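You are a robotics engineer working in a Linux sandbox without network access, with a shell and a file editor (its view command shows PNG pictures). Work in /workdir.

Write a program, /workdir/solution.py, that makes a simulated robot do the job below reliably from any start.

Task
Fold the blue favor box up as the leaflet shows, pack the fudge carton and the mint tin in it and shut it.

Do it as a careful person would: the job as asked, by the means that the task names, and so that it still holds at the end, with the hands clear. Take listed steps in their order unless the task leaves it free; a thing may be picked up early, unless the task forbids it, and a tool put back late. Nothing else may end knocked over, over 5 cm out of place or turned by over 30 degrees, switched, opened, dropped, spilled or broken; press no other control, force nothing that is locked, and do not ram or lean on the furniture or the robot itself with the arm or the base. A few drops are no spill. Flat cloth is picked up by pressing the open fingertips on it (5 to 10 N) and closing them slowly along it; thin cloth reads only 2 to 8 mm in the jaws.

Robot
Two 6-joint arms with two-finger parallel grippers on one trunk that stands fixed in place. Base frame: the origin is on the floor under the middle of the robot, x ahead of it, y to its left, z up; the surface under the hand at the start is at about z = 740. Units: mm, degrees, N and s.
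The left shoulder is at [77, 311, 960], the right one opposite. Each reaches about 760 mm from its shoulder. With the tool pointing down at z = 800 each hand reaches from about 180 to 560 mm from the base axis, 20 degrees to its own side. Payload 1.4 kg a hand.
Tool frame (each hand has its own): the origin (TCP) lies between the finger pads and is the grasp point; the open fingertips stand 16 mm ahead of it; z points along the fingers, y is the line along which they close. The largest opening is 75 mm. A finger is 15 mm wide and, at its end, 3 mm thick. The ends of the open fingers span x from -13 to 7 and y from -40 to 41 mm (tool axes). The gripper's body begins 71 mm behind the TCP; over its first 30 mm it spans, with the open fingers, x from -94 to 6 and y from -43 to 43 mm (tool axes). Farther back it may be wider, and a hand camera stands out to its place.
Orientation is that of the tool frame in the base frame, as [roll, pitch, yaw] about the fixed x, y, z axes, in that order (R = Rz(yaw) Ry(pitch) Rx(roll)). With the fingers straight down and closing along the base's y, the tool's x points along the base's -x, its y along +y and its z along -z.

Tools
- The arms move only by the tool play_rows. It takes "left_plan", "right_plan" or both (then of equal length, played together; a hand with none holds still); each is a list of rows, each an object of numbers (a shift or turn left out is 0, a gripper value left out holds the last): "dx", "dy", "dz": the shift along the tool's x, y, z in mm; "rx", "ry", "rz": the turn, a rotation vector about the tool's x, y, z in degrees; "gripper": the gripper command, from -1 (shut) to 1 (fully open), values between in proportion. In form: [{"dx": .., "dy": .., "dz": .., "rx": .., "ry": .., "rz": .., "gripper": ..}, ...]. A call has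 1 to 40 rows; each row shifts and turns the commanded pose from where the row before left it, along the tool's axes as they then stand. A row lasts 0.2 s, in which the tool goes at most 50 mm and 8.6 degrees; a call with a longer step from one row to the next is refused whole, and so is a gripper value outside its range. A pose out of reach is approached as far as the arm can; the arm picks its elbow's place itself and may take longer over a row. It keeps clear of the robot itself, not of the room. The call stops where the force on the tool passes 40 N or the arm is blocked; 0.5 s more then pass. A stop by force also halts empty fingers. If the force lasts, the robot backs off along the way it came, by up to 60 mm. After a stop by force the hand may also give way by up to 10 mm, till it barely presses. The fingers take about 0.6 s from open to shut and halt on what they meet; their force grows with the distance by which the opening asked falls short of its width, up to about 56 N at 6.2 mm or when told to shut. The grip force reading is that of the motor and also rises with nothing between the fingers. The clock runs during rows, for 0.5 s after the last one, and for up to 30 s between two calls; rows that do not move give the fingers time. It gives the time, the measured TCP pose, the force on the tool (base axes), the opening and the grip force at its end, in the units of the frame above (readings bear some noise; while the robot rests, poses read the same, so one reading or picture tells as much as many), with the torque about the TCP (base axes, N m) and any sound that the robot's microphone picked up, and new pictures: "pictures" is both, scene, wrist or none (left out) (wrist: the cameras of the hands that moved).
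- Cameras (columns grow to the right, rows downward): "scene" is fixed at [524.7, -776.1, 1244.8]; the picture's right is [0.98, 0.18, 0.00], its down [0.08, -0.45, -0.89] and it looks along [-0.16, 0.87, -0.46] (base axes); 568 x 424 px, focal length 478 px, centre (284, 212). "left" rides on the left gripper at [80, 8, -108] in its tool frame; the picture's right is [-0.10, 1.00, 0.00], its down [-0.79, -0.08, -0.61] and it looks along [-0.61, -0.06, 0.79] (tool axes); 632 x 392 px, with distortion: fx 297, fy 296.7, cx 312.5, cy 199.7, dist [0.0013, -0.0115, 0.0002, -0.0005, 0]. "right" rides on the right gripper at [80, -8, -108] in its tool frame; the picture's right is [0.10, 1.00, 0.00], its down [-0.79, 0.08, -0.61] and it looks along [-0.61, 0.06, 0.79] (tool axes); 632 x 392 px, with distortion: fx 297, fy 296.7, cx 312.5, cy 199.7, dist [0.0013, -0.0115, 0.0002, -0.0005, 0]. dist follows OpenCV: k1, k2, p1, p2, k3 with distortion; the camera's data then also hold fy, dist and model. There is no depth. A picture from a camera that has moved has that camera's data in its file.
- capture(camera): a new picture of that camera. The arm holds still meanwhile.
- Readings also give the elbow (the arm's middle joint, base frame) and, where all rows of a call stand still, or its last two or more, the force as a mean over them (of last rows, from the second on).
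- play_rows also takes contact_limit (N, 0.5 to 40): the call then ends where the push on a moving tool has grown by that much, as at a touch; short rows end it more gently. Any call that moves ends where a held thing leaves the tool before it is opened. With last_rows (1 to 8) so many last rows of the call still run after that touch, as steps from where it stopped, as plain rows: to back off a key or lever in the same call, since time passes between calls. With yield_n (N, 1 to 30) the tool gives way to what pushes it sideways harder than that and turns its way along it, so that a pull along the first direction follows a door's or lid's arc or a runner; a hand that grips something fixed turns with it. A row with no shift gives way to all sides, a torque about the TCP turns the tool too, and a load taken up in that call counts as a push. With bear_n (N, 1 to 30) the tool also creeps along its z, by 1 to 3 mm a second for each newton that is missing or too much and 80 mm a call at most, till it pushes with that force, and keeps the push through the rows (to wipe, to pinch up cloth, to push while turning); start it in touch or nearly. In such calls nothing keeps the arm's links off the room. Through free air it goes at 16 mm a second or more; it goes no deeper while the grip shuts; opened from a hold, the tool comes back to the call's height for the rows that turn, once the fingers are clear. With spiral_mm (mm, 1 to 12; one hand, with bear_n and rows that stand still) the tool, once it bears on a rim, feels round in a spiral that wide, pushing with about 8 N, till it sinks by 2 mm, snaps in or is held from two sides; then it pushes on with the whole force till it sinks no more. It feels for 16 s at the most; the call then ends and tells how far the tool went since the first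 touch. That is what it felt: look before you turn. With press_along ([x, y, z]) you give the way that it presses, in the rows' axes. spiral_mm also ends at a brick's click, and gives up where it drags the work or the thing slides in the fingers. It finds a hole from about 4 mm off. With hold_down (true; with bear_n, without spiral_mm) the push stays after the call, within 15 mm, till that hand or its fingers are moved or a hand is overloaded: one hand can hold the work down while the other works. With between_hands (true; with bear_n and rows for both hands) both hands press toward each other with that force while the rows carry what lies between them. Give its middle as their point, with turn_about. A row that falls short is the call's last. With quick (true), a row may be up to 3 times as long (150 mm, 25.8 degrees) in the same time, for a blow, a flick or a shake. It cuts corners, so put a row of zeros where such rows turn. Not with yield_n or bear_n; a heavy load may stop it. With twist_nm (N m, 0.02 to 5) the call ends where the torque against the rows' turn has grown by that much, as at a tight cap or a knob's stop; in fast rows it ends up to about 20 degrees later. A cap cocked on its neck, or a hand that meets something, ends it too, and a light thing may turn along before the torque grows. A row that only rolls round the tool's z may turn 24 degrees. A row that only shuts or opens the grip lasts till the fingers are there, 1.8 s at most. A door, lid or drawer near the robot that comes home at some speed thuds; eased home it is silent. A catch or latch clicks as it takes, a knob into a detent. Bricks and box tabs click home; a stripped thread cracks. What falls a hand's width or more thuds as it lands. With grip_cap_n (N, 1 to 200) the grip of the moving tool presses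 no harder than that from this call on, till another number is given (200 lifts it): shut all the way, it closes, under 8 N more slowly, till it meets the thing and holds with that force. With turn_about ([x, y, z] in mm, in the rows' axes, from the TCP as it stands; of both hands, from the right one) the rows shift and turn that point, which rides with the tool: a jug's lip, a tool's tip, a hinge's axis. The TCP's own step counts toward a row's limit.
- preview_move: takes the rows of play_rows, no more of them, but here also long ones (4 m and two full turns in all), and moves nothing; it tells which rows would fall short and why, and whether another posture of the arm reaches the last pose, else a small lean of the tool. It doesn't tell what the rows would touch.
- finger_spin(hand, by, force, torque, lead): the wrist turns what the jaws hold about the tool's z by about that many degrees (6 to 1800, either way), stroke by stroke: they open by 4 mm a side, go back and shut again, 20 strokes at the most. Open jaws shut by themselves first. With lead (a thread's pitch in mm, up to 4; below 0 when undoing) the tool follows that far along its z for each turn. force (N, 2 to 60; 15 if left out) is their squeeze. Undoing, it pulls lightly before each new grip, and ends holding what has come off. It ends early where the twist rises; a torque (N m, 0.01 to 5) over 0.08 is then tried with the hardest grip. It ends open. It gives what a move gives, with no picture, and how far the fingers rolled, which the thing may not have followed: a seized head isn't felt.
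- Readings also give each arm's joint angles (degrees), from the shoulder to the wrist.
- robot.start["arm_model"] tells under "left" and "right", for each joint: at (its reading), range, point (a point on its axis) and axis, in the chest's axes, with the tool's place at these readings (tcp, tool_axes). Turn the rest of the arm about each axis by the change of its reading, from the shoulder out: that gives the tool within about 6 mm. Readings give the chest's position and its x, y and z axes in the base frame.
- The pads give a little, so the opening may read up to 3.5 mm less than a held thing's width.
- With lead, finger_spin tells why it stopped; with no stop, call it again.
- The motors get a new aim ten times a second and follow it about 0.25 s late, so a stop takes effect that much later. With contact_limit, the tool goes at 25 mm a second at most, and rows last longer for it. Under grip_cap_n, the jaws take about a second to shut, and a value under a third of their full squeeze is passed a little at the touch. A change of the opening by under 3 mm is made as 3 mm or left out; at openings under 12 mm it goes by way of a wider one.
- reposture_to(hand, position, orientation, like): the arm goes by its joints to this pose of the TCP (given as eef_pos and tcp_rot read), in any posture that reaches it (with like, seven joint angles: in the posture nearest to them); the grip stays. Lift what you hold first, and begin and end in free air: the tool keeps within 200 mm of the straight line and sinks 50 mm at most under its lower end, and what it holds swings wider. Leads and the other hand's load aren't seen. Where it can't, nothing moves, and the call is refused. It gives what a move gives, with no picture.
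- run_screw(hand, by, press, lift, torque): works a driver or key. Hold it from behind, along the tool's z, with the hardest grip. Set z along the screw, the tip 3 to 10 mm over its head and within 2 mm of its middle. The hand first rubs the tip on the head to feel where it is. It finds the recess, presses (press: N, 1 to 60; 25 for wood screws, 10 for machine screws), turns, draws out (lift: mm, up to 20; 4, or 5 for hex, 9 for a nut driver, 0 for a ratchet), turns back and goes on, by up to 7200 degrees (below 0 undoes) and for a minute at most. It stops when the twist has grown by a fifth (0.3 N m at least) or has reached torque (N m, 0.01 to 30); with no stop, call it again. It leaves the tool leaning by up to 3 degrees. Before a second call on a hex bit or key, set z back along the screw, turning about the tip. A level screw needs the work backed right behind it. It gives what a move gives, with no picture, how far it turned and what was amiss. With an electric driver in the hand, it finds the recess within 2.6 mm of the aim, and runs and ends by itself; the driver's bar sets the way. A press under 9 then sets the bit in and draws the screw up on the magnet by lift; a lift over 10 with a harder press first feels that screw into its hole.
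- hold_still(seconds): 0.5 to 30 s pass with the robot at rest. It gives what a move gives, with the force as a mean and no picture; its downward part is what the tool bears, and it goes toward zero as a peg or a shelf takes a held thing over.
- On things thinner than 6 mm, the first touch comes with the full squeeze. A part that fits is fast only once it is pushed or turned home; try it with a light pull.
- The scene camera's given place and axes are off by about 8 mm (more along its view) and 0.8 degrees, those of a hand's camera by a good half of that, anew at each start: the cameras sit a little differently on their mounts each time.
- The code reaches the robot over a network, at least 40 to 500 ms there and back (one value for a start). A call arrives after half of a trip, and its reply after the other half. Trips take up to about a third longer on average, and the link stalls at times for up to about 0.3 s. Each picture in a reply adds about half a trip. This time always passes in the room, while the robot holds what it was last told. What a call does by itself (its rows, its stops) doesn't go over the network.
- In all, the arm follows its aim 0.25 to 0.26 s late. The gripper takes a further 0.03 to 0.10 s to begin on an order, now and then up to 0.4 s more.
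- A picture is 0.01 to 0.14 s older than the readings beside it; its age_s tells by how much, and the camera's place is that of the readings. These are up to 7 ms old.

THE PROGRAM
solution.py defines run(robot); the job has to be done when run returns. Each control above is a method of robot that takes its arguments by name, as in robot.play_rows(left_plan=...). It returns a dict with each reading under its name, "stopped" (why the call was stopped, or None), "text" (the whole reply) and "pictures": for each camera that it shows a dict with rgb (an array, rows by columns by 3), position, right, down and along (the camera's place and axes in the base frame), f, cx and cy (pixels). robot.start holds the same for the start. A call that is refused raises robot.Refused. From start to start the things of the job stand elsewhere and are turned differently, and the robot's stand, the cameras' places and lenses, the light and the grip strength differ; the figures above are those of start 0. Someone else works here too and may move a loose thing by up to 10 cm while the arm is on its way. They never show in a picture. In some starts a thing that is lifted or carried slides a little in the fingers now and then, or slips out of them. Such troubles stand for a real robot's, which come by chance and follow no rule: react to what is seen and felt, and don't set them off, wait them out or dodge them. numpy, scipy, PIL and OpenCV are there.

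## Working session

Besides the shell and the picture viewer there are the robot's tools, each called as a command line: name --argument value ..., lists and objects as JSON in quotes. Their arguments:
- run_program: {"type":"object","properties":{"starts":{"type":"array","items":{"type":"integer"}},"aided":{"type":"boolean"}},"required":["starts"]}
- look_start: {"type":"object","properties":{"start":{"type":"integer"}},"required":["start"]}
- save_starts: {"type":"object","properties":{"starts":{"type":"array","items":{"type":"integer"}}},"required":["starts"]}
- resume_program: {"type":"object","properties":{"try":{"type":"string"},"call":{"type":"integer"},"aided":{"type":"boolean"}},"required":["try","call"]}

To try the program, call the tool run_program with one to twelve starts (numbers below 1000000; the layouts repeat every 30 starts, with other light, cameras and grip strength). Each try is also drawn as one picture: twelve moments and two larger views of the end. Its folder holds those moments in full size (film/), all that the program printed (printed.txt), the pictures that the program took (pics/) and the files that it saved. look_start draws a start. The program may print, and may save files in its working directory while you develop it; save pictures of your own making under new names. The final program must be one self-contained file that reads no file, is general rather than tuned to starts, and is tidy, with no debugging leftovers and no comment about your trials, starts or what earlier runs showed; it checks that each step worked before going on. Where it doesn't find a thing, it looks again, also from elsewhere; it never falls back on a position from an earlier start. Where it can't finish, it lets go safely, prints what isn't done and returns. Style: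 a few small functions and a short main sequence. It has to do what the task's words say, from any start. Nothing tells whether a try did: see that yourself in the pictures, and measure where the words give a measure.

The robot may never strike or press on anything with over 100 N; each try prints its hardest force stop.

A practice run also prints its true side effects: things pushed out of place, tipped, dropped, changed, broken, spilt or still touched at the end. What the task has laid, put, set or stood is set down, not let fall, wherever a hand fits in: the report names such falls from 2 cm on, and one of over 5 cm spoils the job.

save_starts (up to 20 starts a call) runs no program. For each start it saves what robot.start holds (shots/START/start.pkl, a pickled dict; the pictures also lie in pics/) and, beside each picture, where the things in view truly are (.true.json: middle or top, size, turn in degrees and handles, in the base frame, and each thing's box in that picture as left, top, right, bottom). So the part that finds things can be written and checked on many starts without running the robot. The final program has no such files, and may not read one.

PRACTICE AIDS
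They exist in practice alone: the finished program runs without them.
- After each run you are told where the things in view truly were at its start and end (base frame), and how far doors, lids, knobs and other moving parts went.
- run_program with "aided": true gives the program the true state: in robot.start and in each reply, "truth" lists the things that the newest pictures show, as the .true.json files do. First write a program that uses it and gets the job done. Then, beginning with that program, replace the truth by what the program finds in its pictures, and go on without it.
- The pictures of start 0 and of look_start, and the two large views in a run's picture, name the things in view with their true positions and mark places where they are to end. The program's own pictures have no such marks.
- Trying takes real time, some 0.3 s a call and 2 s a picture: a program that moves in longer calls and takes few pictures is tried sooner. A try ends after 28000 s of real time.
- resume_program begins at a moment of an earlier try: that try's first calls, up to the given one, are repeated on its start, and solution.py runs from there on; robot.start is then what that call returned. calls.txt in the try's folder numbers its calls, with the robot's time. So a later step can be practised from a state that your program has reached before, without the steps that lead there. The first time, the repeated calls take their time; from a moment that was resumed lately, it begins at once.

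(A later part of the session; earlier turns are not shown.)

```bash
cd /workdir && cat src/c_arm.py src/d_sight.py
```

```text
# ---------------------------------------------------------------- the arms

# A waypoint: a point of the tool, the tool's axes, the force to push with, the jaws' opening.
Way = namedtuple('Way', 'point axes force opening', defaults=(ZERO, None))


class Arm:
    """One arm's kinematics. Its commands lead the soft joints by their friction and their give."""
    STIFFNESS = np.radians([80, 80, 80, 10, 10, 10])  # N m per degree
    FRICTION = np.array([.35, 1.5, .9, 1.5, 1.2, .8])  # degrees by which each joint trails
    SAG = np.array([0, 0, .1, -.5, 0, 0])
    BACKLASH = np.array([.15, .06, .03, .08, .08, .06])

    def __init__(self, start, side):
        model, joints = start['arm_model'][side], [0, 1, 3, 4, 5, 6]
        chest, chest_axes = np.array(start['chest position']), np.array(start['chest axes'])
        self.side, self.sign = side, SIDES[side]
        self.home, self.range = np.array(model['at'])[joints], np.array(model['range'])[joints]
        self.pivots = np.array(model['point'])[joints] @ chest_axes + chest
        self.axes = unit(np.array(model['axis'])[joints] @ chest_axes)
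        self.tcp = np.array(model['tcp']) @ chest_axes + chest
        self.tool = Rotation.from_matrix((np.array(model['tool_axes']) @ chest_axes).T).as_matrix()
        self.errors, self.lag, self.way = np.zeros(12), np.zeros((2, 6)), np.zeros(6)
        self.point, self.opening = TIP, 75
        rgb = start['pictures'][side]['rgb'].astype(float)
        wood = rgb[(rgb[..., 0] > 1.15 * rgb[..., 2]) & (rgb[..., 0] > 70)]
        self.gains = [165, 140, 105] / np.median(wood, 0)  # the table gives the camera's white balance
        self.read(start)
        self.restart()
        self.sent = self.reading

    def read(self, reply):
        self.joints = np.delete(reply[self.side + '_joint angles'], 2)
        self.width = reply[self.side + '_width']
        axes = Rotation.from_euler('xyz', reply[self.side + '_tcp_rot'], degrees=True).as_matrix()
        self.reading = np.array(reply[self.side + '_eef_pos']), axes

    def restart(self):
        """Takes up the waypoints from where the arm is."""
        self.goal = Way(*self.pose())
        self.wanted, self.anchor, self.command = (self.joints.copy() for _ in range(3))

    def chain(self, joints, errors=np.zeros(12)):
        """The TCP, the tool's axes and each joint's pivot and axis, given the joints' and the foot's errors."""
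        turn, pivots, axes = turned(errors[9:]), [], []
        shift = errors[6:9] + self.pivots[0] - turn @ self.pivots[0]
        for pivot, axis, angle in zip(self.pivots, self.axes, joints + errors[:6] - self.home):
            pivots.append(turn @ pivot + shift)
            axes.append(turn @ axis)
            turn = turn @ rot(axis, angle)
            shift = pivots[-1] - turn @ pivot
        return turn @ self.tcp + shift, turn @ self.tool, np.array(pivots), np.array(axes)

    def pose(self):
        tcp, tool = self.chain(self.joints - self.BACKLASH * self.way, self.errors)[:2]
        return tcp + tool @ self.point, tool

    def use(self, point):
        """Waypoints refer to this point of the tool from now on."""
        self.goal = self.goal._replace(point=self.goal.point + self.goal.axes @ (point - self.point))
        self.point = np.array(point, float)

    def solve(self, way, joints):
        """The joint readings nearest to these that reach the waypoint, and the miss."""
        low, high = self.range[:, 0] + [5, 5, 12, 4, 4, 3], self.range[:, 1] - 4
        for _ in range(40):
            tcp, tool, pivots, axes = self.chain(joints - self.BACKLASH * self.way, self.errors)
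            miss = np.r_[(way.point - way.axes @ self.point - tcp) / 200, np.radians(rotvec(way.axes @ tool.T))]
            if np.linalg.norm(miss) < 2e-4:
                break
            jacobian = np.c_[np.cross(axes, tcp - pivots) / 200, axes].T
            step = jacobian.T @ np.linalg.solve(jacobian @ jacobian.T + 1e-3 * np.eye(6), miss)
            joints = np.clip(joints + np.degrees(step) / max(1, 2 * np.abs(step).max()), low, high)
        return joints, 200 * np.linalg.norm(miss)

    def margin(self, way):
        """How many degrees the joints keep from their limits at a waypoint."""
        bearing = heading(way.point - self.pivots[0])
        roll = np.clip(self.sign * wrap(heading(-way.axes[:, 0]) - bearing), -110, 110)
        joints, miss = self.solve(way, np.array([-self.sign * bearing, 45, 80, 60, 90, roll]))
        return min(*(joints - self.range[:, 0]), *(self.range[:, 1] - joints), joints[2] - 20) - miss

    def eased(self, way):
        """The waypoint, with the fingers leaning outward if it is hard to reach."""
        axis = unit(np.cross(way.point - self.pivots[0], Z))
        leaning = (way._replace(axes=rot(axis, lean) @ way.axes) for lean in range(0, 29, 4))
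        return next((way for way in leaning if self.margin(way) > 10), way)

    def lead(self):
        friction = self.FRICTION.copy()
        friction[1] = .35 + .0037 * np.hypot(*(self.goal.point - self.pivots[0])[:2])
        return self.SAG + friction * self.way + np.where(self.way > 0, self.lag[1], self.lag[0])

    def count(self, way, speed, turn):
        """The number of rows to a waypoint; the table is met slowly."""
        shift = way.point - self.goal.point
        return int(np.ceil(max(1, np.linalg.norm(shift) / speed, -shift[2] / 4 * (way.point[2] < TABLE + 8),
                               np.linalg.norm(rotvec(self.goal.axes.T @ way.axes)) / turn,
                               np.linalg.norm(way.force - self.goal.force) / 3)))

    def advance(self, way, share):
        """Takes the goal a share of the way on; gives the joint command and the opening."""
        point, axes, force, _ = self.goal
        self.goal = Way(point + (way.point - point) * share, axes @ turned(rotvec(axes.T @ way.axes) * share),
                        force + (way.force - force) * share)
        self.wanted, miss = self.solve(self.goal, self.wanted)
        if miss > 8:
            raise Failed(f'the {self.side} hand cannot reach {self.goal.point.round()}')
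        moved = np.abs(self.wanted - self.anchor) > .12
        self.way[moved], self.anchor[moved] = np.sign(self.wanted - self.anchor)[moved], self.wanted[moved]
        tcp, tool, pivots, axes = self.chain(self.wanted)
        torques = np.cross(axes, tcp + tool @ self.point - pivots) @ self.goal.force / 1000
        self.command = self.wanted + self.lead() + torques / self.STIFFNESS
        if way.opening is None:
            return self.command, None
        self.opening += (way.opening - self.opening) * share
        return self.command, self.opening

    def nudge(self):
        """Learns from where the joints came to rest in free air, and commands what is missing."""
        miss, before = self.wanted - self.joints, self.lead()
        used = (self.way > 0).astype(int), np.arange(6)
        self.lag[used] = np.clip(self.lag[used] + miss, -self.FRICTION, self.FRICTION)
        short = np.abs(miss) > [.15, .15, .15, .3, .3, .6]
        self.way[short], self.anchor = np.sign(miss[short]), self.wanted.copy()
        self.command = self.command + np.where(short, self.lead() - before, 0)
        return self.command, None

    def rows(self, command, opening):
        """The rows that take the commanded pose to that of these joint angles."""
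        point, axes = self.sent
        self.sent = self.chain(np.clip(command, self.range[:, 0] + 1, self.range[:, 1] - 1))[:2]
        shift, turn = self.sent[0] - point, rotvec(axes.T @ self.sent[1])
        count = int(np.ceil(max(1, np.linalg.norm(shift) / 49, np.linalg.norm(turn) / 8.5)))
        steps = [np.r_[shift @ axes @ turned(turn * i / count), turn] / count for i in range(count)]
        rows = [dict(zip(('dx', 'dy', 'dz', 'rx', 'ry', 'rz'), step.tolist())) for step in steps]
        if opening is not None:
            rows[-1]['gripper'] = float(np.clip(opening / 37.5 - 1, -1, 1))
        return rows


# ---------------------------------------------------------------- sight

LABELS = {'fudge carton': (55, 36, 95), 'mint tin': (50, 50, 78)}  # length, width, per cent of that rectangle


class View:
    """One picture, with its colours sorted and the camera's place."""

    def __init__(self, picture, arm):
        self.lens, self.arm, self.joints = picture, arm, arm.joints - arm.BACKLASH * arm.way
        self.rgb = cv2.GaussianBlur(np.float32(picture['rgb'] * arm.gains), (0, 0), .7)
        self.contrast = self.rgb[..., 2] - self.rgb[..., 0]
        self.blue = self.contrast / (self.rgb[..., 2] + self.rgb[..., 0] + 30)
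        grey = (self.blue < .14) & ((self.blue > -.1) | (self.rgb[..., 0] < 60))
        grey = cv2.morphologyEx(np.uint8(grey), cv2.MORPH_OPEN, np.ones((7, 7)))
        self.hidden = cv2.dilate(grey, np.ones((7, 7))).astype(np.float32)  # the robot, mostly
        self.cover = np.where(self.blue > .2, 1, self.hidden - 1)
        axes = Rotation.from_matrix(np.array([picture[k] for k in ('right', 'down', 'along')]).T).as_matrix()
        tcp, tool = arm.reading
        self.mount = (picture['position'] - tcp) @ tool, tool.T @ axes

    def aim(self, errors):
        """Places the camera, given the errors of the arm and of the camera's mount."""
        self.tcp, self.tool = self.arm.chain(self.joints, errors[:12])[:2]
        self.eye = self.tcp + self.tool @ (self.mount[0] + errors[12:15])
        self.axes = self.tool @ turned(errors[15:]) @ self.mount[1]

    def project(self, points):
        local, lens = (points - self.eye) @ self.axes, self.lens
        x, y = np.moveaxis(local[..., :2] / np.maximum(local[..., 2:], 1e-3), -1, 0)
        k1, k2, p1, p2, k3 = lens.get('dist', [0] * 5)
        r2 = np.minimum(x * x + y * y, 2.5)
        scale = 1 + r2 * (k1 + r2 * (k2 + r2 * k3))
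        x, y = x * scale + 2 * p1 * x * y + p2 * (r2 + 2 * x * x), y * scale + 2 * p2 * x * y + p1 * (r2 + 2 * y * y)
        return np.stack([lens['f'] * x + lens['cx'], lens.get('fy', lens['f']) * y + lens['cy']], -1)

    @staticmethod
    def sample(image, pixels, outside=0., order=1):
        return map_coordinates(image, [pixels[..., 1], pixels[..., 0]], order=order, cval=outside)

    def overlap(self, places):
        """How many pixels within the card's outline are blue, less those that show the table."""
        mask = np.zeros(self.cover.shape, np.uint8)
        for corners, turn, shift in zip(CARD.corners, *places):
            cv2.fillConvexPoly(mask, np.int32(8 * self.project(corners @ turn.T + shift).clip(-2e3, 2e3)), 1, shift=3)
        return self.cover[mask > 0].sum()

    def edges(self, rims, places, reach):
        """The rim samples at which blue should end in this picture, and where it does so nearby.

        Gives those samples, their pixels, the direction out of the blue and the offset (or nan)."""
        points = CARD.put(rims, places)
        shown = self.sample(self.hidden, self.project(points), 1) == 0
        rims, points = rims[shown], points[shown]
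        rays, distance = unit(points - self.eye), np.linalg.norm(points - self.eye, axis=1)
        along = np.einsum('nij,nj->ni', places[0][rims[:, 0].astype(int)], rims[:, 4:])
        aside = unit(np.cross(rays, along)) * 1.2 / self.lens['f']
        (depth1, blue1), (depth2, blue2) = (CARD.cast(self.eye, rays + k * aside, places) for k in (1, -1))
        shown = (blue1 != blue2) & (CARD.cast(self.eye, rays, places)[0] > distance - 2)
        pixels = self.project(points[shown])
        out = unit(self.project(self.eye + (rays + aside * np.where(blue1, -1, 1)[:, None])[shown]) - pixels)
        steps = np.arange(-reach - 2, reach + 2.1, .5)
        line = pixels[:, None] + steps[:, None] * out[:, None]
        blue, contrast = self.sample(self.blue, line), self.sample(self.contrast, line)
        drop = contrast[:, 2:-6] - contrast[:, 6:-2]
        valid = (blue[:, :-8] > .2) & (blue[:, :-8] - blue[:, 7:-1] > .17) & (drop > 8)
        valid &= self.sample(self.hidden, line[:, 8:], 1) == 0
        best = (valid * drop * np.exp(-(steps[4:-4] / reach) ** 2)).argmax(1)
        weights = np.maximum(drop, 1e-3) ** 4 * (np.abs(np.arange(drop.shape[1]) - best[:, None]) <= 3)
        offsets = np.where(valid.any(1), weights @ steps[4:-4] / weights.sum(1), np.nan)
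        return rims[shown], pixels, out, offsets

    def support(self, rims, places, reach):
        """The length of the rims that show in the picture, less that of those that should and don't."""
        _, pixels, _, offsets = self.edges(rims, places, reach)
        crowd = np.exp(-np.sum((pixels[:, None] - pixels) ** 2, 2) / 128).sum(1)
        return 2.5 * np.sum((np.nan_to_num(np.exp(-2 * (offsets / reach) ** 2)) - .4) / crowd)

    def find(self, name, height=TABLE + 19):
        """At how many levels of brightness a thing's printed label shows, and its x, y and heading."""
        grid = np.stack(np.meshgrid(np.arange(150., 720), np.arange(-640, 640), [height]), -1)[:, :, 0]
        pixels, disc = self.project(grid), cv2.getStructuringElement(cv2.MORPH_ELLIPSE, (9, 9))
        white, blue = np.float32(self.sample(self.rgb.min(2), pixels)), self.sample(self.blue, pixels)
        paper, found = cv2.morphologyEx(white, cv2.MORPH_CLOSE, disc), []
        for level in np.geomspace(50, 245, 36):
            pale = cv2.morphologyEx(np.uint8(paper > level), cv2.MORPH_OPEN, disc)
            for contour in cv2.findContours(pale, cv2.RETR_LIST, cv2.CHAIN_APPROX_SIMPLE)[0]:
                middle, size, angle = cv2.minAreaRect(contour)
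                shape = max(size) + 1, min(size) + 1, 100 * cv2.contourArea(contour) / (np.prod(size) + 1)
                if np.abs(np.subtract(shape, LABELS[name])) @ [1, 1, .5] < 14:
                    label = cv2.drawContours(0 * pale, [contour], 0, 1, -1) > 0
                    angle, tint = angle + 90 * (size[0] < size[1]), blue[label].mean()
                    ends = self.sample(blue, middle + np.outer([-36, 36], [cos(angle), sin(angle)]))
                    printed = np.mean(white[label] < .88 * paper[label]) > .1 and abs(tint) < .22
                    if printed and (name == 'mint tin' or ends.max() < tint - .12):  # the carton is golden
                        found.append((*(grid[0, 0, :2] + middle), angle))
        return max([(0, 0, 0, 0)] + [(sum(np.hypot(x - a, y - b) < 4 for a, b, _ in found), x, y, angle)
                                     for x, y, angle in found])


class Sight:
    """A running estimate of the box's place, its hinge angles and the errors of both arms."""
    POSE, ANGLES = slice(0, 3), slice(3, 3 + len(NAMES))
    # For each arm: the errors of its joints, foot and camera mount, then what the posture adds to the joints'.
    ERRORS = dict(zip(SIDES, ANGLES.stop + np.arange(48).reshape(2, 24)))
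    LASTING = [1, 1.2, 1.2, 3, 1.5, 2.5, 10, 3, 3, .5, .8, .1, 5, 4, 6, .4, .4, .4]
    PASSING = [.1, .12, .12, .25, .25, .3]

    def __init__(self):
        spread = np.r_[300, 300, 90, np.ones(len(NAMES)), (self.LASTING + self.PASSING) * 2]
        self.state, self.covariance = np.zeros(len(spread)), np.diag(spread ** 2)
        self.random, self.found = np.random.default_rng(0), False

    def __getitem__(self, name):
        return self.state[3 + NAMES.index(name)]

    def __setitem__(self, name, angle):
        self.state[3 + NAMES.index(name)] = angle

    def doubt(self, name):
        return np.sqrt(self.covariance.diagonal()[3 + NAMES.index(name)])

    def forget(self, indices, spread):
        self.covariance[indices], self.covariance[:, indices] = 0, 0
        self.covariance[indices, indices] = np.square(spread)

    def loosen(self, views, moved):
        """Allows for what has changed since the last pictures."""
        self.covariance[self.POSE, self.POSE] += np.diag([moved, moved, moved / 3]) ** 2
        self.forget(np.arange(3, self.ANGLES.stop), np.clip(np.abs(self.state[self.ANGLES]) / 2, .2, 6))
        for view in views:
            passing = self.ERRORS[view.arm.side][18:]
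            self.state[passing] = 0
            self.forget(passing, self.PASSING)

    def errors(self, state, arm):
        errors = state[self.ERRORS[arm.side]]
        return np.r_[errors[:6] + errors[18:], errors[6:18]]

    def arrange(self, state, views):
        for view in views:
            view.aim(self.errors(state, view.arm))
        return CARD.places(state[self.POSE], state[self.ANGLES])

    def search(self, views, around, spread):
        """The state whose place of the box, within a spread, best covers the blue in the pictures."""
        self.arrange(self.state, views)
        u, v, z = CARD.put(CARD.faces, CARD.places(ZERO, self.state[self.ANGLES])).T
        poses = around + self.random.uniform(-1, 1, (20 * spread[0] + 500, 3)) * spread
        for step in (20, 12, 7, 4, 2):
            x, y, turn = poses.T[..., None]
            points = np.stack([x + u * cos(turn) - v * sin(turn), y + u * sin(turn) + v * cos(turn), z + 0 * x], -1)
            scores = sum(view.sample(view.cover, view.project(points), order=0).sum(1) for view in views)
            best = poses[np.argsort(-scores)[:40]]
            poses = np.r_[best, np.repeat(best, 15, 0) + self.random.normal(0, step, (600, 3)) * [1, 1, .4]]
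        return np.r_[best[0], self.state[3:]]

    def scan(self, state, views, names):
        """The angles of a chain of hinges that the pictures bear out best; a third one bends with the second."""
        indices, state = [3 + NAMES.index(name) for name in names], state.copy()
        rims = CARD.rims[np.isin(CARD.rims[:, 0], CARD.carried(names[0]))]

        def chain(angles):
            first, second = angles
            if 'lid' in names:  # only a lid that is caught keeps the back wall upright
                return np.array([min(first, 91 if second > 60 else 54), second, np.interp(second, [5, 90], [58, 88])])
            return np.array([min(first, 91) if 'wall' in names[0] else first, second, second])[:len(names)]

        def score(angles, reach):
            state[indices] = chain(angles)
            places = self.arrange(state, views)
            surprise = np.abs(state - self.state)[indices].sum() / 30
            weight = .05 if names[1:] else .01
            return sum(view.support(rims, places, reach) + weight * view.overlap(places) for view in views) - surprise
        grid = np.arange(-50 if 'ear' in names[0] else 0, 112, 6. if names[1:] else 2.)
        tried = [np.array([first, second]) for first in grid for second in (grid if names[1:] else [0])]
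        for reach in (9, 6, 4, 3):
            best = sorted(tried, key=lambda angles: -score(angles, reach))[:6]
            tried = best + [angles + self.random.normal(0, reach * .5, 2) for angles in best * 6]
        return chain(best[0])

    def settle(self, state, misses, noise):
        """One Gauss-Newton step toward the likeliest state; gives it and its covariance."""
        miss = misses(state)
        slopes = np.array([misses(state + step) - miss for step in np.eye(len(state)) * .01]).T / .01
        weights = 1 / (noise ** 2 + 4 * miss ** 2)
        known = np.linalg.inv(self.covariance)
        covariance = np.linalg.inv(slopes.T * weights @ slopes + known)
        return state - covariance @ (slopes.T @ (weights * miss) + known @ (state - self.state)), covariance

    def fit(self, state, views, reaches):
        """Draws the model onto the pictures' edges; gives it, its covariance and the share that matches."""
        for reach in reaches:
            places = self.arrange(state, views)
            found = [view.edges(CARD.rims, places, reach) for view in views]
            offsets = np.concatenate([edge[3] for edge in found])

            def misses(trial):
                places = self.arrange(trial, views)
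                moves = [np.sum((view.project(CARD.put(rims, places)) - pixels) * out, 1)
                         for view, (rims, pixels, out, _) in zip(views, found)]
                return (np.concatenate(moves) - offsets)[np.isfinite(offsets)]
            state, covariance = self.settle(state, misses, .5 + reach / 2)
        return state, covariance, np.sum(np.abs(offsets) < 1.5) / (len(offsets) + 10)

    def guesses(self, views):
        """States from which to start a fit, in rounds that trust the last estimate less and less."""
        if self.found:
            yield [self.state, self.search(views, self.state[self.POSE], (40, 40, 12))]
        turns = (-20, 0, 0, 20) if self.found else range(0, 360, 60)
        yield [self.search(views, (430, 0, self.state[2] + turn), (200, 350, 30)) for turn in turns]

    def observe(self, views, moved, folded=(), least=.55):
        """Updates the estimate from pictures; folded names the hinges whose angles are in doubt."""
        self.loosen(views, moved)
        for guesses in self.guesses(views):
            state = max((self.fit(guess, views, (24, 14, 8, 4)) for guess in guesses), key=lambda fit: fit[2])[0]
            if folded:
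                indices = [3 + NAMES.index(name) for name in folded]
                self.state[indices] = state[indices] = self.scan(state, views, list(folded))
                self.forget(indices, 6)
            if np.abs(state - self.state)[self.POSE].max() > 25:
                self.state[self.POSE] = state[self.POSE]
                self.forget([0, 1, 2], [30, 30, 10])
            state, covariance, self.match = self.fit(state, views, (8, 4, 3))
            if self.match > least:
                self.state, self.covariance, self.found = state, covariance, True
                return True
        return False

    def sight_fingers(self, views):
        """Calibrates a camera's mount by the open fingertips, which stay dark in all of its pictures."""
        view, light = views[0], np.max([view.rgb for view in views], axis=(0, 3))

        def tips(state):
            self.arrange(state, [view])
            return view.project(view.tcp + np.array([[5.2, -39.6, 15.5], [5.2, 39.6, 15.5]]) @ view.tool.T)
        seen = []
        for left, top in np.round(tips(self.state) - 25).astype(int):
            window = cv2.resize(light[top:top + 60, left:left + 50], None, fx=4, fy=4, interpolation=cv2.INTER_CUBIC)
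            dark = window < (np.percentile(window, 5) + np.median(window[:60])) / 2
            labels, stats = cv2.connectedComponentsWithStats(np.uint8(dark))[1:3]
            rows, columns = np.nonzero(labels == 1 + stats[1:, cv2.CC_STAT_AREA].argmax())
            seen.append((left - .4 + columns[rows < rows.min() + 6].mean() / 4, top - .5 + rows.min() / 4))
        state = self.state
        for noise in (20, 5, 1, .4):
            state, covariance = self.settle(state, lambda trial: (tips(trial) - seen).ravel(), noise)
        self.state, self.covariance = state, covariance
```

```bash
cd /workdir && cat src/e_rig.py src/f_prep.py
```

```text
# ---------------------------------------------------------------- the robot

# The left hand's x, y, height, heading and pitch for looking over the table.
LOOKOUTS = (385, 150, 180, -70, -5), (330, 340, 160, 0, 8), (430, 330, 160, 0, -5), (460, 190, 150, 10, -20)
MORE_LOOKOUTS = (370, 250, 170, 0, 0), (310, 250, 170, 0, 8), (510, 250, 190, 0, -16), (310, 410, 170, 0, 8)


class Rig:
    """Moves both arms through waypoints and keeps the estimate of the box up to date."""

    def __init__(self, robot):
        self.robot, self.sight, self.clicks = robot, Sight(), 0
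        self.places, self.extra = {}, Counter()  # where the things were last seen; how much farther creases are bent
        self.left, self.right = self.arms = [Arm(robot.start, side) for side in SIDES]

    def take(self, reply):
        for arm in self.arms:
            arm.read(reply)
        self.clicks += sum(line.count('click') for line in reply['text'].splitlines() if 'heard' in line)
        return reply

    def play(self, ticks, **options):
        """Plays ticks, each of which gives some arms a joint command and an opening."""
        arms, done = {arm for tick in ticks for arm in tick}, 0
        while done < len(ticks):
            plans, origins = {arm: [] for arm in arms}, []
            while done < len(ticks) and len(origins) < 32:
                for arm, order in ticks[done].items():
                    plans[arm] += arm.rows(*order)
                origins += [done] * max(1, max(map(len, plans.values())) - len(origins))
                for rows in plans.values():
                    rows += [{'dx': 0.} for _ in range(len(origins) - len(rows))]
                done += 1
            reply = self.take(self.robot.play_rows(**{a.side + '_plan': p for a, p in plans.items()}, **options))
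            stop = reply['stopped'] or ''
            halted = [arm for arm in self.arms if stop or f'{arm.side} hand out of reach' in reply['text']]
            for arm in halted:
                arm.sent = arm.reading  # the robot goes on from the measured pose
            if 'left the tool' in stop:  # the caller checks what it holds; the rest is played again
                row = re.search(r'row (\d+)', stop)
                done, arms = origins[min(int(row[1]), len(origins)) - 1 if row else -1], self.arms
                for arm in arms:
                    ticks[done][arm] = next((t[arm] for t in ticks[done::-1] if arm in t), (arm.command, None))
            elif halted:
                raise Failed(stop or 'a hand could not follow its path')

    def move(self, paths, speed=20, turn=6, rest=1, fix=0):
        """Takes each arm through its waypoints at so many mm and degrees a row; fix trims the end."""
        ticks = []
        for stage in range(max(map(len, paths.values()))):
            ways = {arm: path[stage] for arm, path in paths.items() if stage < len(path)}
            count = max(arm.count(way, speed, turn) for arm, way in ways.items())
            ticks += [{arm: arm.advance(way, 1 / left) for arm, way in ways.items()} for left in range(count, 0, -1)]
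        self.play(ticks + [{} for _ in range(rest)])
        for _ in range(fix):
            self.play([{arm: arm.nudge() for arm in paths}, {}])

    def travel(self, paths, **options):
        paths = {arm: [arm.eased(way) for way in path] for arm, path in paths.items()}
        self.move(paths, **{'speed': 40, 'turn': 8, 'rest': 0, **options})

    def grip(self, arm, opening, **options):
        arm.opening = opening
        self.play([{arm: (arm.command, opening)}, {}, {}], **options)

    def wait(self, seconds):
        self.take(self.robot.hold_still(seconds=seconds))

    def views(self, arms):
        still = {arm.side + '_plan': [{'dx': 0.}] for arm in arms}
        pictures = self.take(self.robot.play_rows(**still, pictures='wrist'))['pictures']
        views = [View(pictures[arm.side], arm) for arm in arms]
        self.sight.arrange(self.sight.state, views)
        return views

    def learn(self, views, moved, folded=(), least=.55):
        seen = self.sight.observe(views, moved, folded, least)
        for arm in self.arms:
            arm.errors = self.sight.errors(self.sight.state, arm)[:12]
        return seen

    def hover(self, paths):
        """Goes near the card and corrects, by a close look, where the hands stand to it."""
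        self.travel(paths, rest=1)
        before = self.sight.state[:3].copy()
        if not self.learn(self.views(list(paths)), 2, least=.4) or np.abs(self.sight.state[:3] - before).max() > 12:
            raise Failed('the box is not where it was')

    def withdraw(self, arms, height=110):
        """Stops pushing, draws the fingers back along their length and lifts them."""
        paths = {}
        for arm in arms:
            point, axes = arm.goal[:2]
            back = point - axes[:, 2] * np.clip(TABLE + height - point[2], 0, 50)
            top = arm.eased(Way(np.r_[back[:2], max(back[2], TABLE + height)], axes))
            paths[arm] = [Way(point, axes), Way(back, axes), top]
        self.move(paths, speed=15, rest=0)

    def make_room(self, arm):
        """Parks the other hand."""
        self.travel({other: [Way(np.array([300, other.sign * 330, TABLE + 150]), DOWN)]
                     for other in self.arms if other is not arm})

    def overlook(self, x, y, z, swing, pitch, middle=0):
        """Takes both hands above the table, as mirror images about y = middle, and gives their pictures."""
        for arm in self.arms:
            arm.use(TIP)
        self.travel({arm: [Way(np.array([x, middle + arm.sign * y, TABLE + z]),
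                               rot(Z, arm.sign * swing) @ rot(Y, pitch) @ DOWN)]
                     for arm in self.arms}, rest=1)
        return self.views(self.arms)

    def survey(self, folded=()):
        """Finds the box's place and the named hinges' angles from above."""
        first = [*folded, 'base'][0]
        faces = CARD.faces[np.isin(CARD.faces[:, 0], CARD.carried(first))]
        for place in LOOKOUTS[1:]:
            middle = CARD.put(faces, self.sight.arrange(self.sight.state, []))[:, 1].mean()
            views = self.overlook(*LOOKOUTS[0], middle.clip(-130, 130))
            if self.learn(views, 15, folded) and self.sight.doubt(first) < 4:
                return
            more = self.overlook(*place)
            if self.learn(views + more, 15, folded):
                return
            self.learn(more, 15)
        raise Failed('the box is not to be seen')

    def recover(self):
        """Sets down what is held, lets go, backs away and gives both arms a known commanded pose again."""
        for arm in self.arms:
            arm.restart()
            with suppress(Failed, self.robot.Refused):
                if arm.opening == 0 and arm.width > 15:
                    self.move({arm: [Way(np.r_[arm.goal.point[:2], TABLE + 6], arm.goal.axes)]}, speed=8)
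            with suppress(Failed, self.robot.Refused):
                self.grip(arm, min(arm.width + 12, 75), grip_cap_n=200)
        for arm in self.arms:
            with suppress(Failed, self.robot.Refused):
                self.withdraw([arm], 160)
        for arm in self.arms:
            point, axes = arm.reading
            angles = Rotation.from_matrix(axes).as_euler('xyz', degrees=True)
            with suppress(self.robot.Refused):
                self.take(self.robot.reposture_to(hand=arm.side, position=point.tolist(), orientation=angles.tolist(),
                                                  like=np.insert(arm.joints, 2, 0).tolist()))
            arm.restart()
            arm.sent = point, axes


class Frame:
    """Axes on the box: x along a hinge, away from the robot, y inward, z up.

    The hand on the outer side is the worker, the other the holder; the left hand works in a mirror image."""

    def __init__(self, rig, origin, inward):
        self.sight, self.origin, self.inward = rig.sight, np.r_[origin, 0], np.r_[inward, 0]
        mirror = 1 if (rot(Z, self.sight.state[2]) @ self.inward)[1] > 0 else -1
        self.mirror, (self.holder, self.worker) = np.array([1, mirror, 1]), rig.arms[::mirror]

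    def place(self):
        x, y, turn = self.sight.state[:3]
        inward = rot(Z, turn) @ self.inward
        return [x, y, TABLE] + rot(Z, turn) @ self.origin, np.c_[np.cross(inward, Z) * self.mirror[1], inward, Z]

    def __call__(self, point, turn=np.eye(3), force=ZERO, opening=None):
        origin, axes = self.place()
        return Way(origin + axes @ point, axes @ turn @ DOWN * self.mirror, axes @ force, opening)

    def where(self, arm):
        origin, axes = self.place()
        return (arm.pose()[0] - origin) @ axes

    def lag(self, arm):
        return (arm.goal.point - arm.pose()[0]) @ self.place()[1]


def lifted(way, height, opening=None):
    return Way(way.point + height * Z, way.axes, ZERO, opening)


# ---------------------------------------------------------------- finding and moving things

def calibrate(rig):
    """Finds the flat blank, and by it and the fingertips the errors of the arms and their cameras."""
    for arm in rig.arms:
        rig.grip(arm, 75)
    pairs = [rig.overlook(*place) for place in LOOKOUTS]
    for views in zip(*pairs):
        rig.sight.sight_fingers(views)
    views = sorted(sum(pairs, []), key=lambda view: -np.sum(view.blue[:200] > .3))
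    seen = [view.arm for view in views if rig.learn([view], 0)]
    if any(arm not in seen for arm in rig.arms):
        raise Failed('the blank is not to be seen')
    return True


def locate(rig, name):
    """The x, y and heading of the carton or the tin; the other one's label must not be taken for it."""
    others, best = [place for other, place in rig.places.items() if other != name], (0,)
    for lookout in LOOKOUTS + MORE_LOOKOUTS:
        found = [view.find(name) for view in rig.overlook(*lookout)]
        best = max([best] + [seen for seen in found if all(np.hypot(*(place - seen[1:])[:2]) > 32 for place in others)])
        if best[0] > 5:
            break
    if best[0] < 2:
        raise Failed(f'the {name} is not to be seen')
    rig.places[name] = np.array(best[1:])
    return rig.places[name]


def grasp_at(arm, name, place):
    """The most upright grasp of a thing that the arm reaches."""
    outward = unit(np.r_[place[:2] - arm.pivots[0][:2], 0])
    along = place[2] if name == 'fudge carton' else heading(outward)
    along = heading(outward) + wrap(along - heading(outward), 180)
    for lean in range(0, 41, 4):
        axes = rot(np.cross(outward, Z), lean) @ rot(Z, along) @ DOWN
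        way = Way(np.r_[place[:2], TABLE + 9] + axes[:, 2] * (5 - 18 * abs(axes[2, 1])), axes)
        if min(arm.margin(way), arm.margin(lifted(way, 70))) > 5:
            return way
    raise Failed(f'the {name} is out of reach')


def pick(rig, name, place):
    """Takes a thing by its sides, after a close look; gives the arm that holds it."""
    arm = rig.left if place[1] > 0 else rig.right
    rig.make_room(arm)
    for _ in range(4):
        rig.travel({arm: [lifted(grasp_at(arm, name, place), 70, 75)]}, rest=1)
        votes, *seen = rig.views([arm])[0].find(name)
        if not votes:
            break
        shift, place = np.hypot(*(seen - place)[:2]), np.array(seen)
        if shift < 15:
            way = grasp_at(arm, name, place)
            rig.move({arm: [lifted(way, 25, LABELS[name][1] + 22), way]}, speed=12, fix=1)
            rig.grip(arm, 0, grip_cap_n=22)
            check_held(arm, name)
            return arm
    raise Failed(f'the {name} is not where it was')


def check_held(arm, name):
    if abs(arm.width - LABELS[name][1]) > 6:
        raise Failed(f'the {name} is not in the {arm.side} hand')


def carry_thing(rig, arm, name, path):
    for way in path:
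        rig.travel({arm: [way]}, speed=20)
        check_held(arm, name)


def set_down(rig, arm, name, way):
    """Sets the held thing down, allowing for where it sits in the fingers, and lets go."""
    view = rig.views([arm])[0]
    tip = view.tcp + view.tool @ TIP
    votes, x, y, _ = view.find(name, tip[2] + 15)
    off = np.array([x - tip[0], y - tip[1], 0]) @ view.tool[:, 0]
    way = way._replace(point=way.point - way.axes[:, 0] * (off if votes > 1 and abs(off) < 25 else 0))
    rig.move({arm: [Way(np.r_[way.point[:2], arm.goal.point[2]], way.axes), lifted(way, 8)]}, speed=10, fix=1)
    rig.move({arm: [way._replace(force=-3 * Z)]}, speed=5)
    rig.grip(arm, arm.width + 12, grip_cap_n=200)
    rig.withdraw([arm])


def is_aside(place):
    return abs(place[1]) > 385 and np.hypot(place[0] - 60, abs(place[1]) - 300) < 465


def set_aside(rig, name):
    """Moves a thing to a bare spot of the table beyond the room that the folding needs."""
    place = locate(rig, name)
    if is_aside(place):
        return True
    view = rig.overlook(*LOOKOUTS[1])[int(place[1] < 0)]
    patch = np.stack(np.meshgrid(np.arange(-60, 61, 10), np.arange(-45, 46, 10), [0]), -1)
    spots = [np.array([x, y * view.arm.sign, TABLE + 4]) for y in (415, 440) for x in (380, 330, 430, 290)]
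    spot = max(spots, key=lambda spot: round(np.mean(view.sample(view.cover, view.project(spot + patch)) < 0), 1))
    arm = pick(rig, name, place)
    carry_thing(rig, arm, name, [lifted(arm.goal, 18), Way(spot + 18 * Z, DOWN)])
    set_down(rig, arm, name, Way(spot, DOWN))


def off_station(rig, station):
    """How far the box has to be shifted and turned to stand at a station."""
    shift, turn = np.r_[station[:2] - rig.sight.state[:2], 0], wrap(station[2] - rig.sight.state[2])
    return shift, turn


def drag(rig, station):
    """Slides the flat blank toward a station under the fingertips: with one hand, or with both to turn it."""
    (x, y, now), turn = rig.sight.state[:3], off_station(rig, station)[1]
    middle = np.array([x, y, TABLE + 3]) - 50 * rot(Z, now) @ X
    shift = np.r_[station[:2], TABLE + 3] - 50 * rot(Z, station[2]) @ X - middle
    if np.linalg.norm(shift) > 45:
        turn, spots = 0, {rig.left if middle[1] > 0 else rig.right: ZERO}
        rig.make_room(*spots)
    else:
        turn = np.clip(turn, -50, 50)
        spots = {arm: 30 * rot(Z, now) @ X + arm.sign * 100 * rot(Z, -turn / 2) @ Y for arm in rig.arms}
    paths = {}
    for arm, spot in spots.items():
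        points = np.array([middle + shift * k + rot(Z, turn * k) @ spot for k in np.linspace(0, 1, 7)])
        pulls = 4.5 * unit(np.gradient(points, axis=0)) - 6 * Z
        axes = rot(X, -25 * arm.sign) @ rot(Y, np.interp(points[:, 0].min(), [270, 370], [12, -12])) @ DOWN
        paths[arm] = [Way(points[0], axes), Way(points[0], axes, -6 * Z)] + [
            Way(point, axes, pull) for point, pull in zip(points[1:], pulls[1:])] + [Way(points[-1], axes, -6 * Z)]
    rig.hover({arm: [lifted(path[0], 40, 0)] for arm, path in paths.items()})
    rig.move(paths, speed=10)
    rig.withdraw(paths, 60)
    rig.sight.state[:3] = *(middle + shift + 50 * rot(Z, now + turn) @ X)[:2], now + turn


def carry(rig, station):
    """Slides the box toward a station by a side, or by the front once the lid is up, as far as one grip allows."""
    (x, y, now), (shift, turn), choices = rig.sight.state[:3], off_station(rig, station), []
    grips = list(product([u * X + v * Y for u in (0, -30) for v in (89, -89)], (0, 180)))
    if rig.sight['back wall'] > 15:
        grips = list(product([58 * X], (90, -90)))
    for arm, (spot, swing), pitch in product(rig.arms, grips, (0, 22, -22)):
        path, least, tool = [], np.inf, rot(Z, swing) @ rot(Y, pitch) @ DOWN
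        for k in np.linspace(0, 1, 9):
            axes = rot(Z, now + turn * k)
            way = Way([x, y, TABLE + 30] + shift * k + axes @ spot, axes @ tool)
            margin = arm.margin(lifted(way, 50))
            if margin < 6:
                break
            path, least = path + [way], min(least, margin)
        choices.append((len(path) > 1 and not pitch, len(path), least, arm, path))
    _, count, _, arm, path = max(choices, key=lambda choice: choice[:3])
    if count < 2:
        raise Failed('the box is out of reach')
    rig.make_room(arm)
    rig.hover({arm: [lifted(path[0], 120, 50), lifted(path[0], 50)]})
    rig.move({arm: path[:1]}, speed=10, fix=1)
    rig.grip(arm, 0)
    rig.move({arm: path}, speed=10, turn=4, fix=1)
    rig.grip(arm, 50)
    rig.withdraw([arm], 80)
    rig.sight.state[:3] += np.r_[shift[:2], turn] * (count - 1) / 8


def bring(rig, station):
    """Gets the box to the station that suits the next step."""
    for _ in range(12):
        shift, turn = off_station(rig, station)
        if np.linalg.norm(shift) < (28 if rig.sight['back wall'] > 15 else 16) and abs(turn) < 6:
            return
        flat = min(rig.sight[f'{side} side'] for side in SIDES) < 65
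        (drag if flat else carry)(rig, station)
        rig.survey()
    raise Failed('the box does not come to its place')
```

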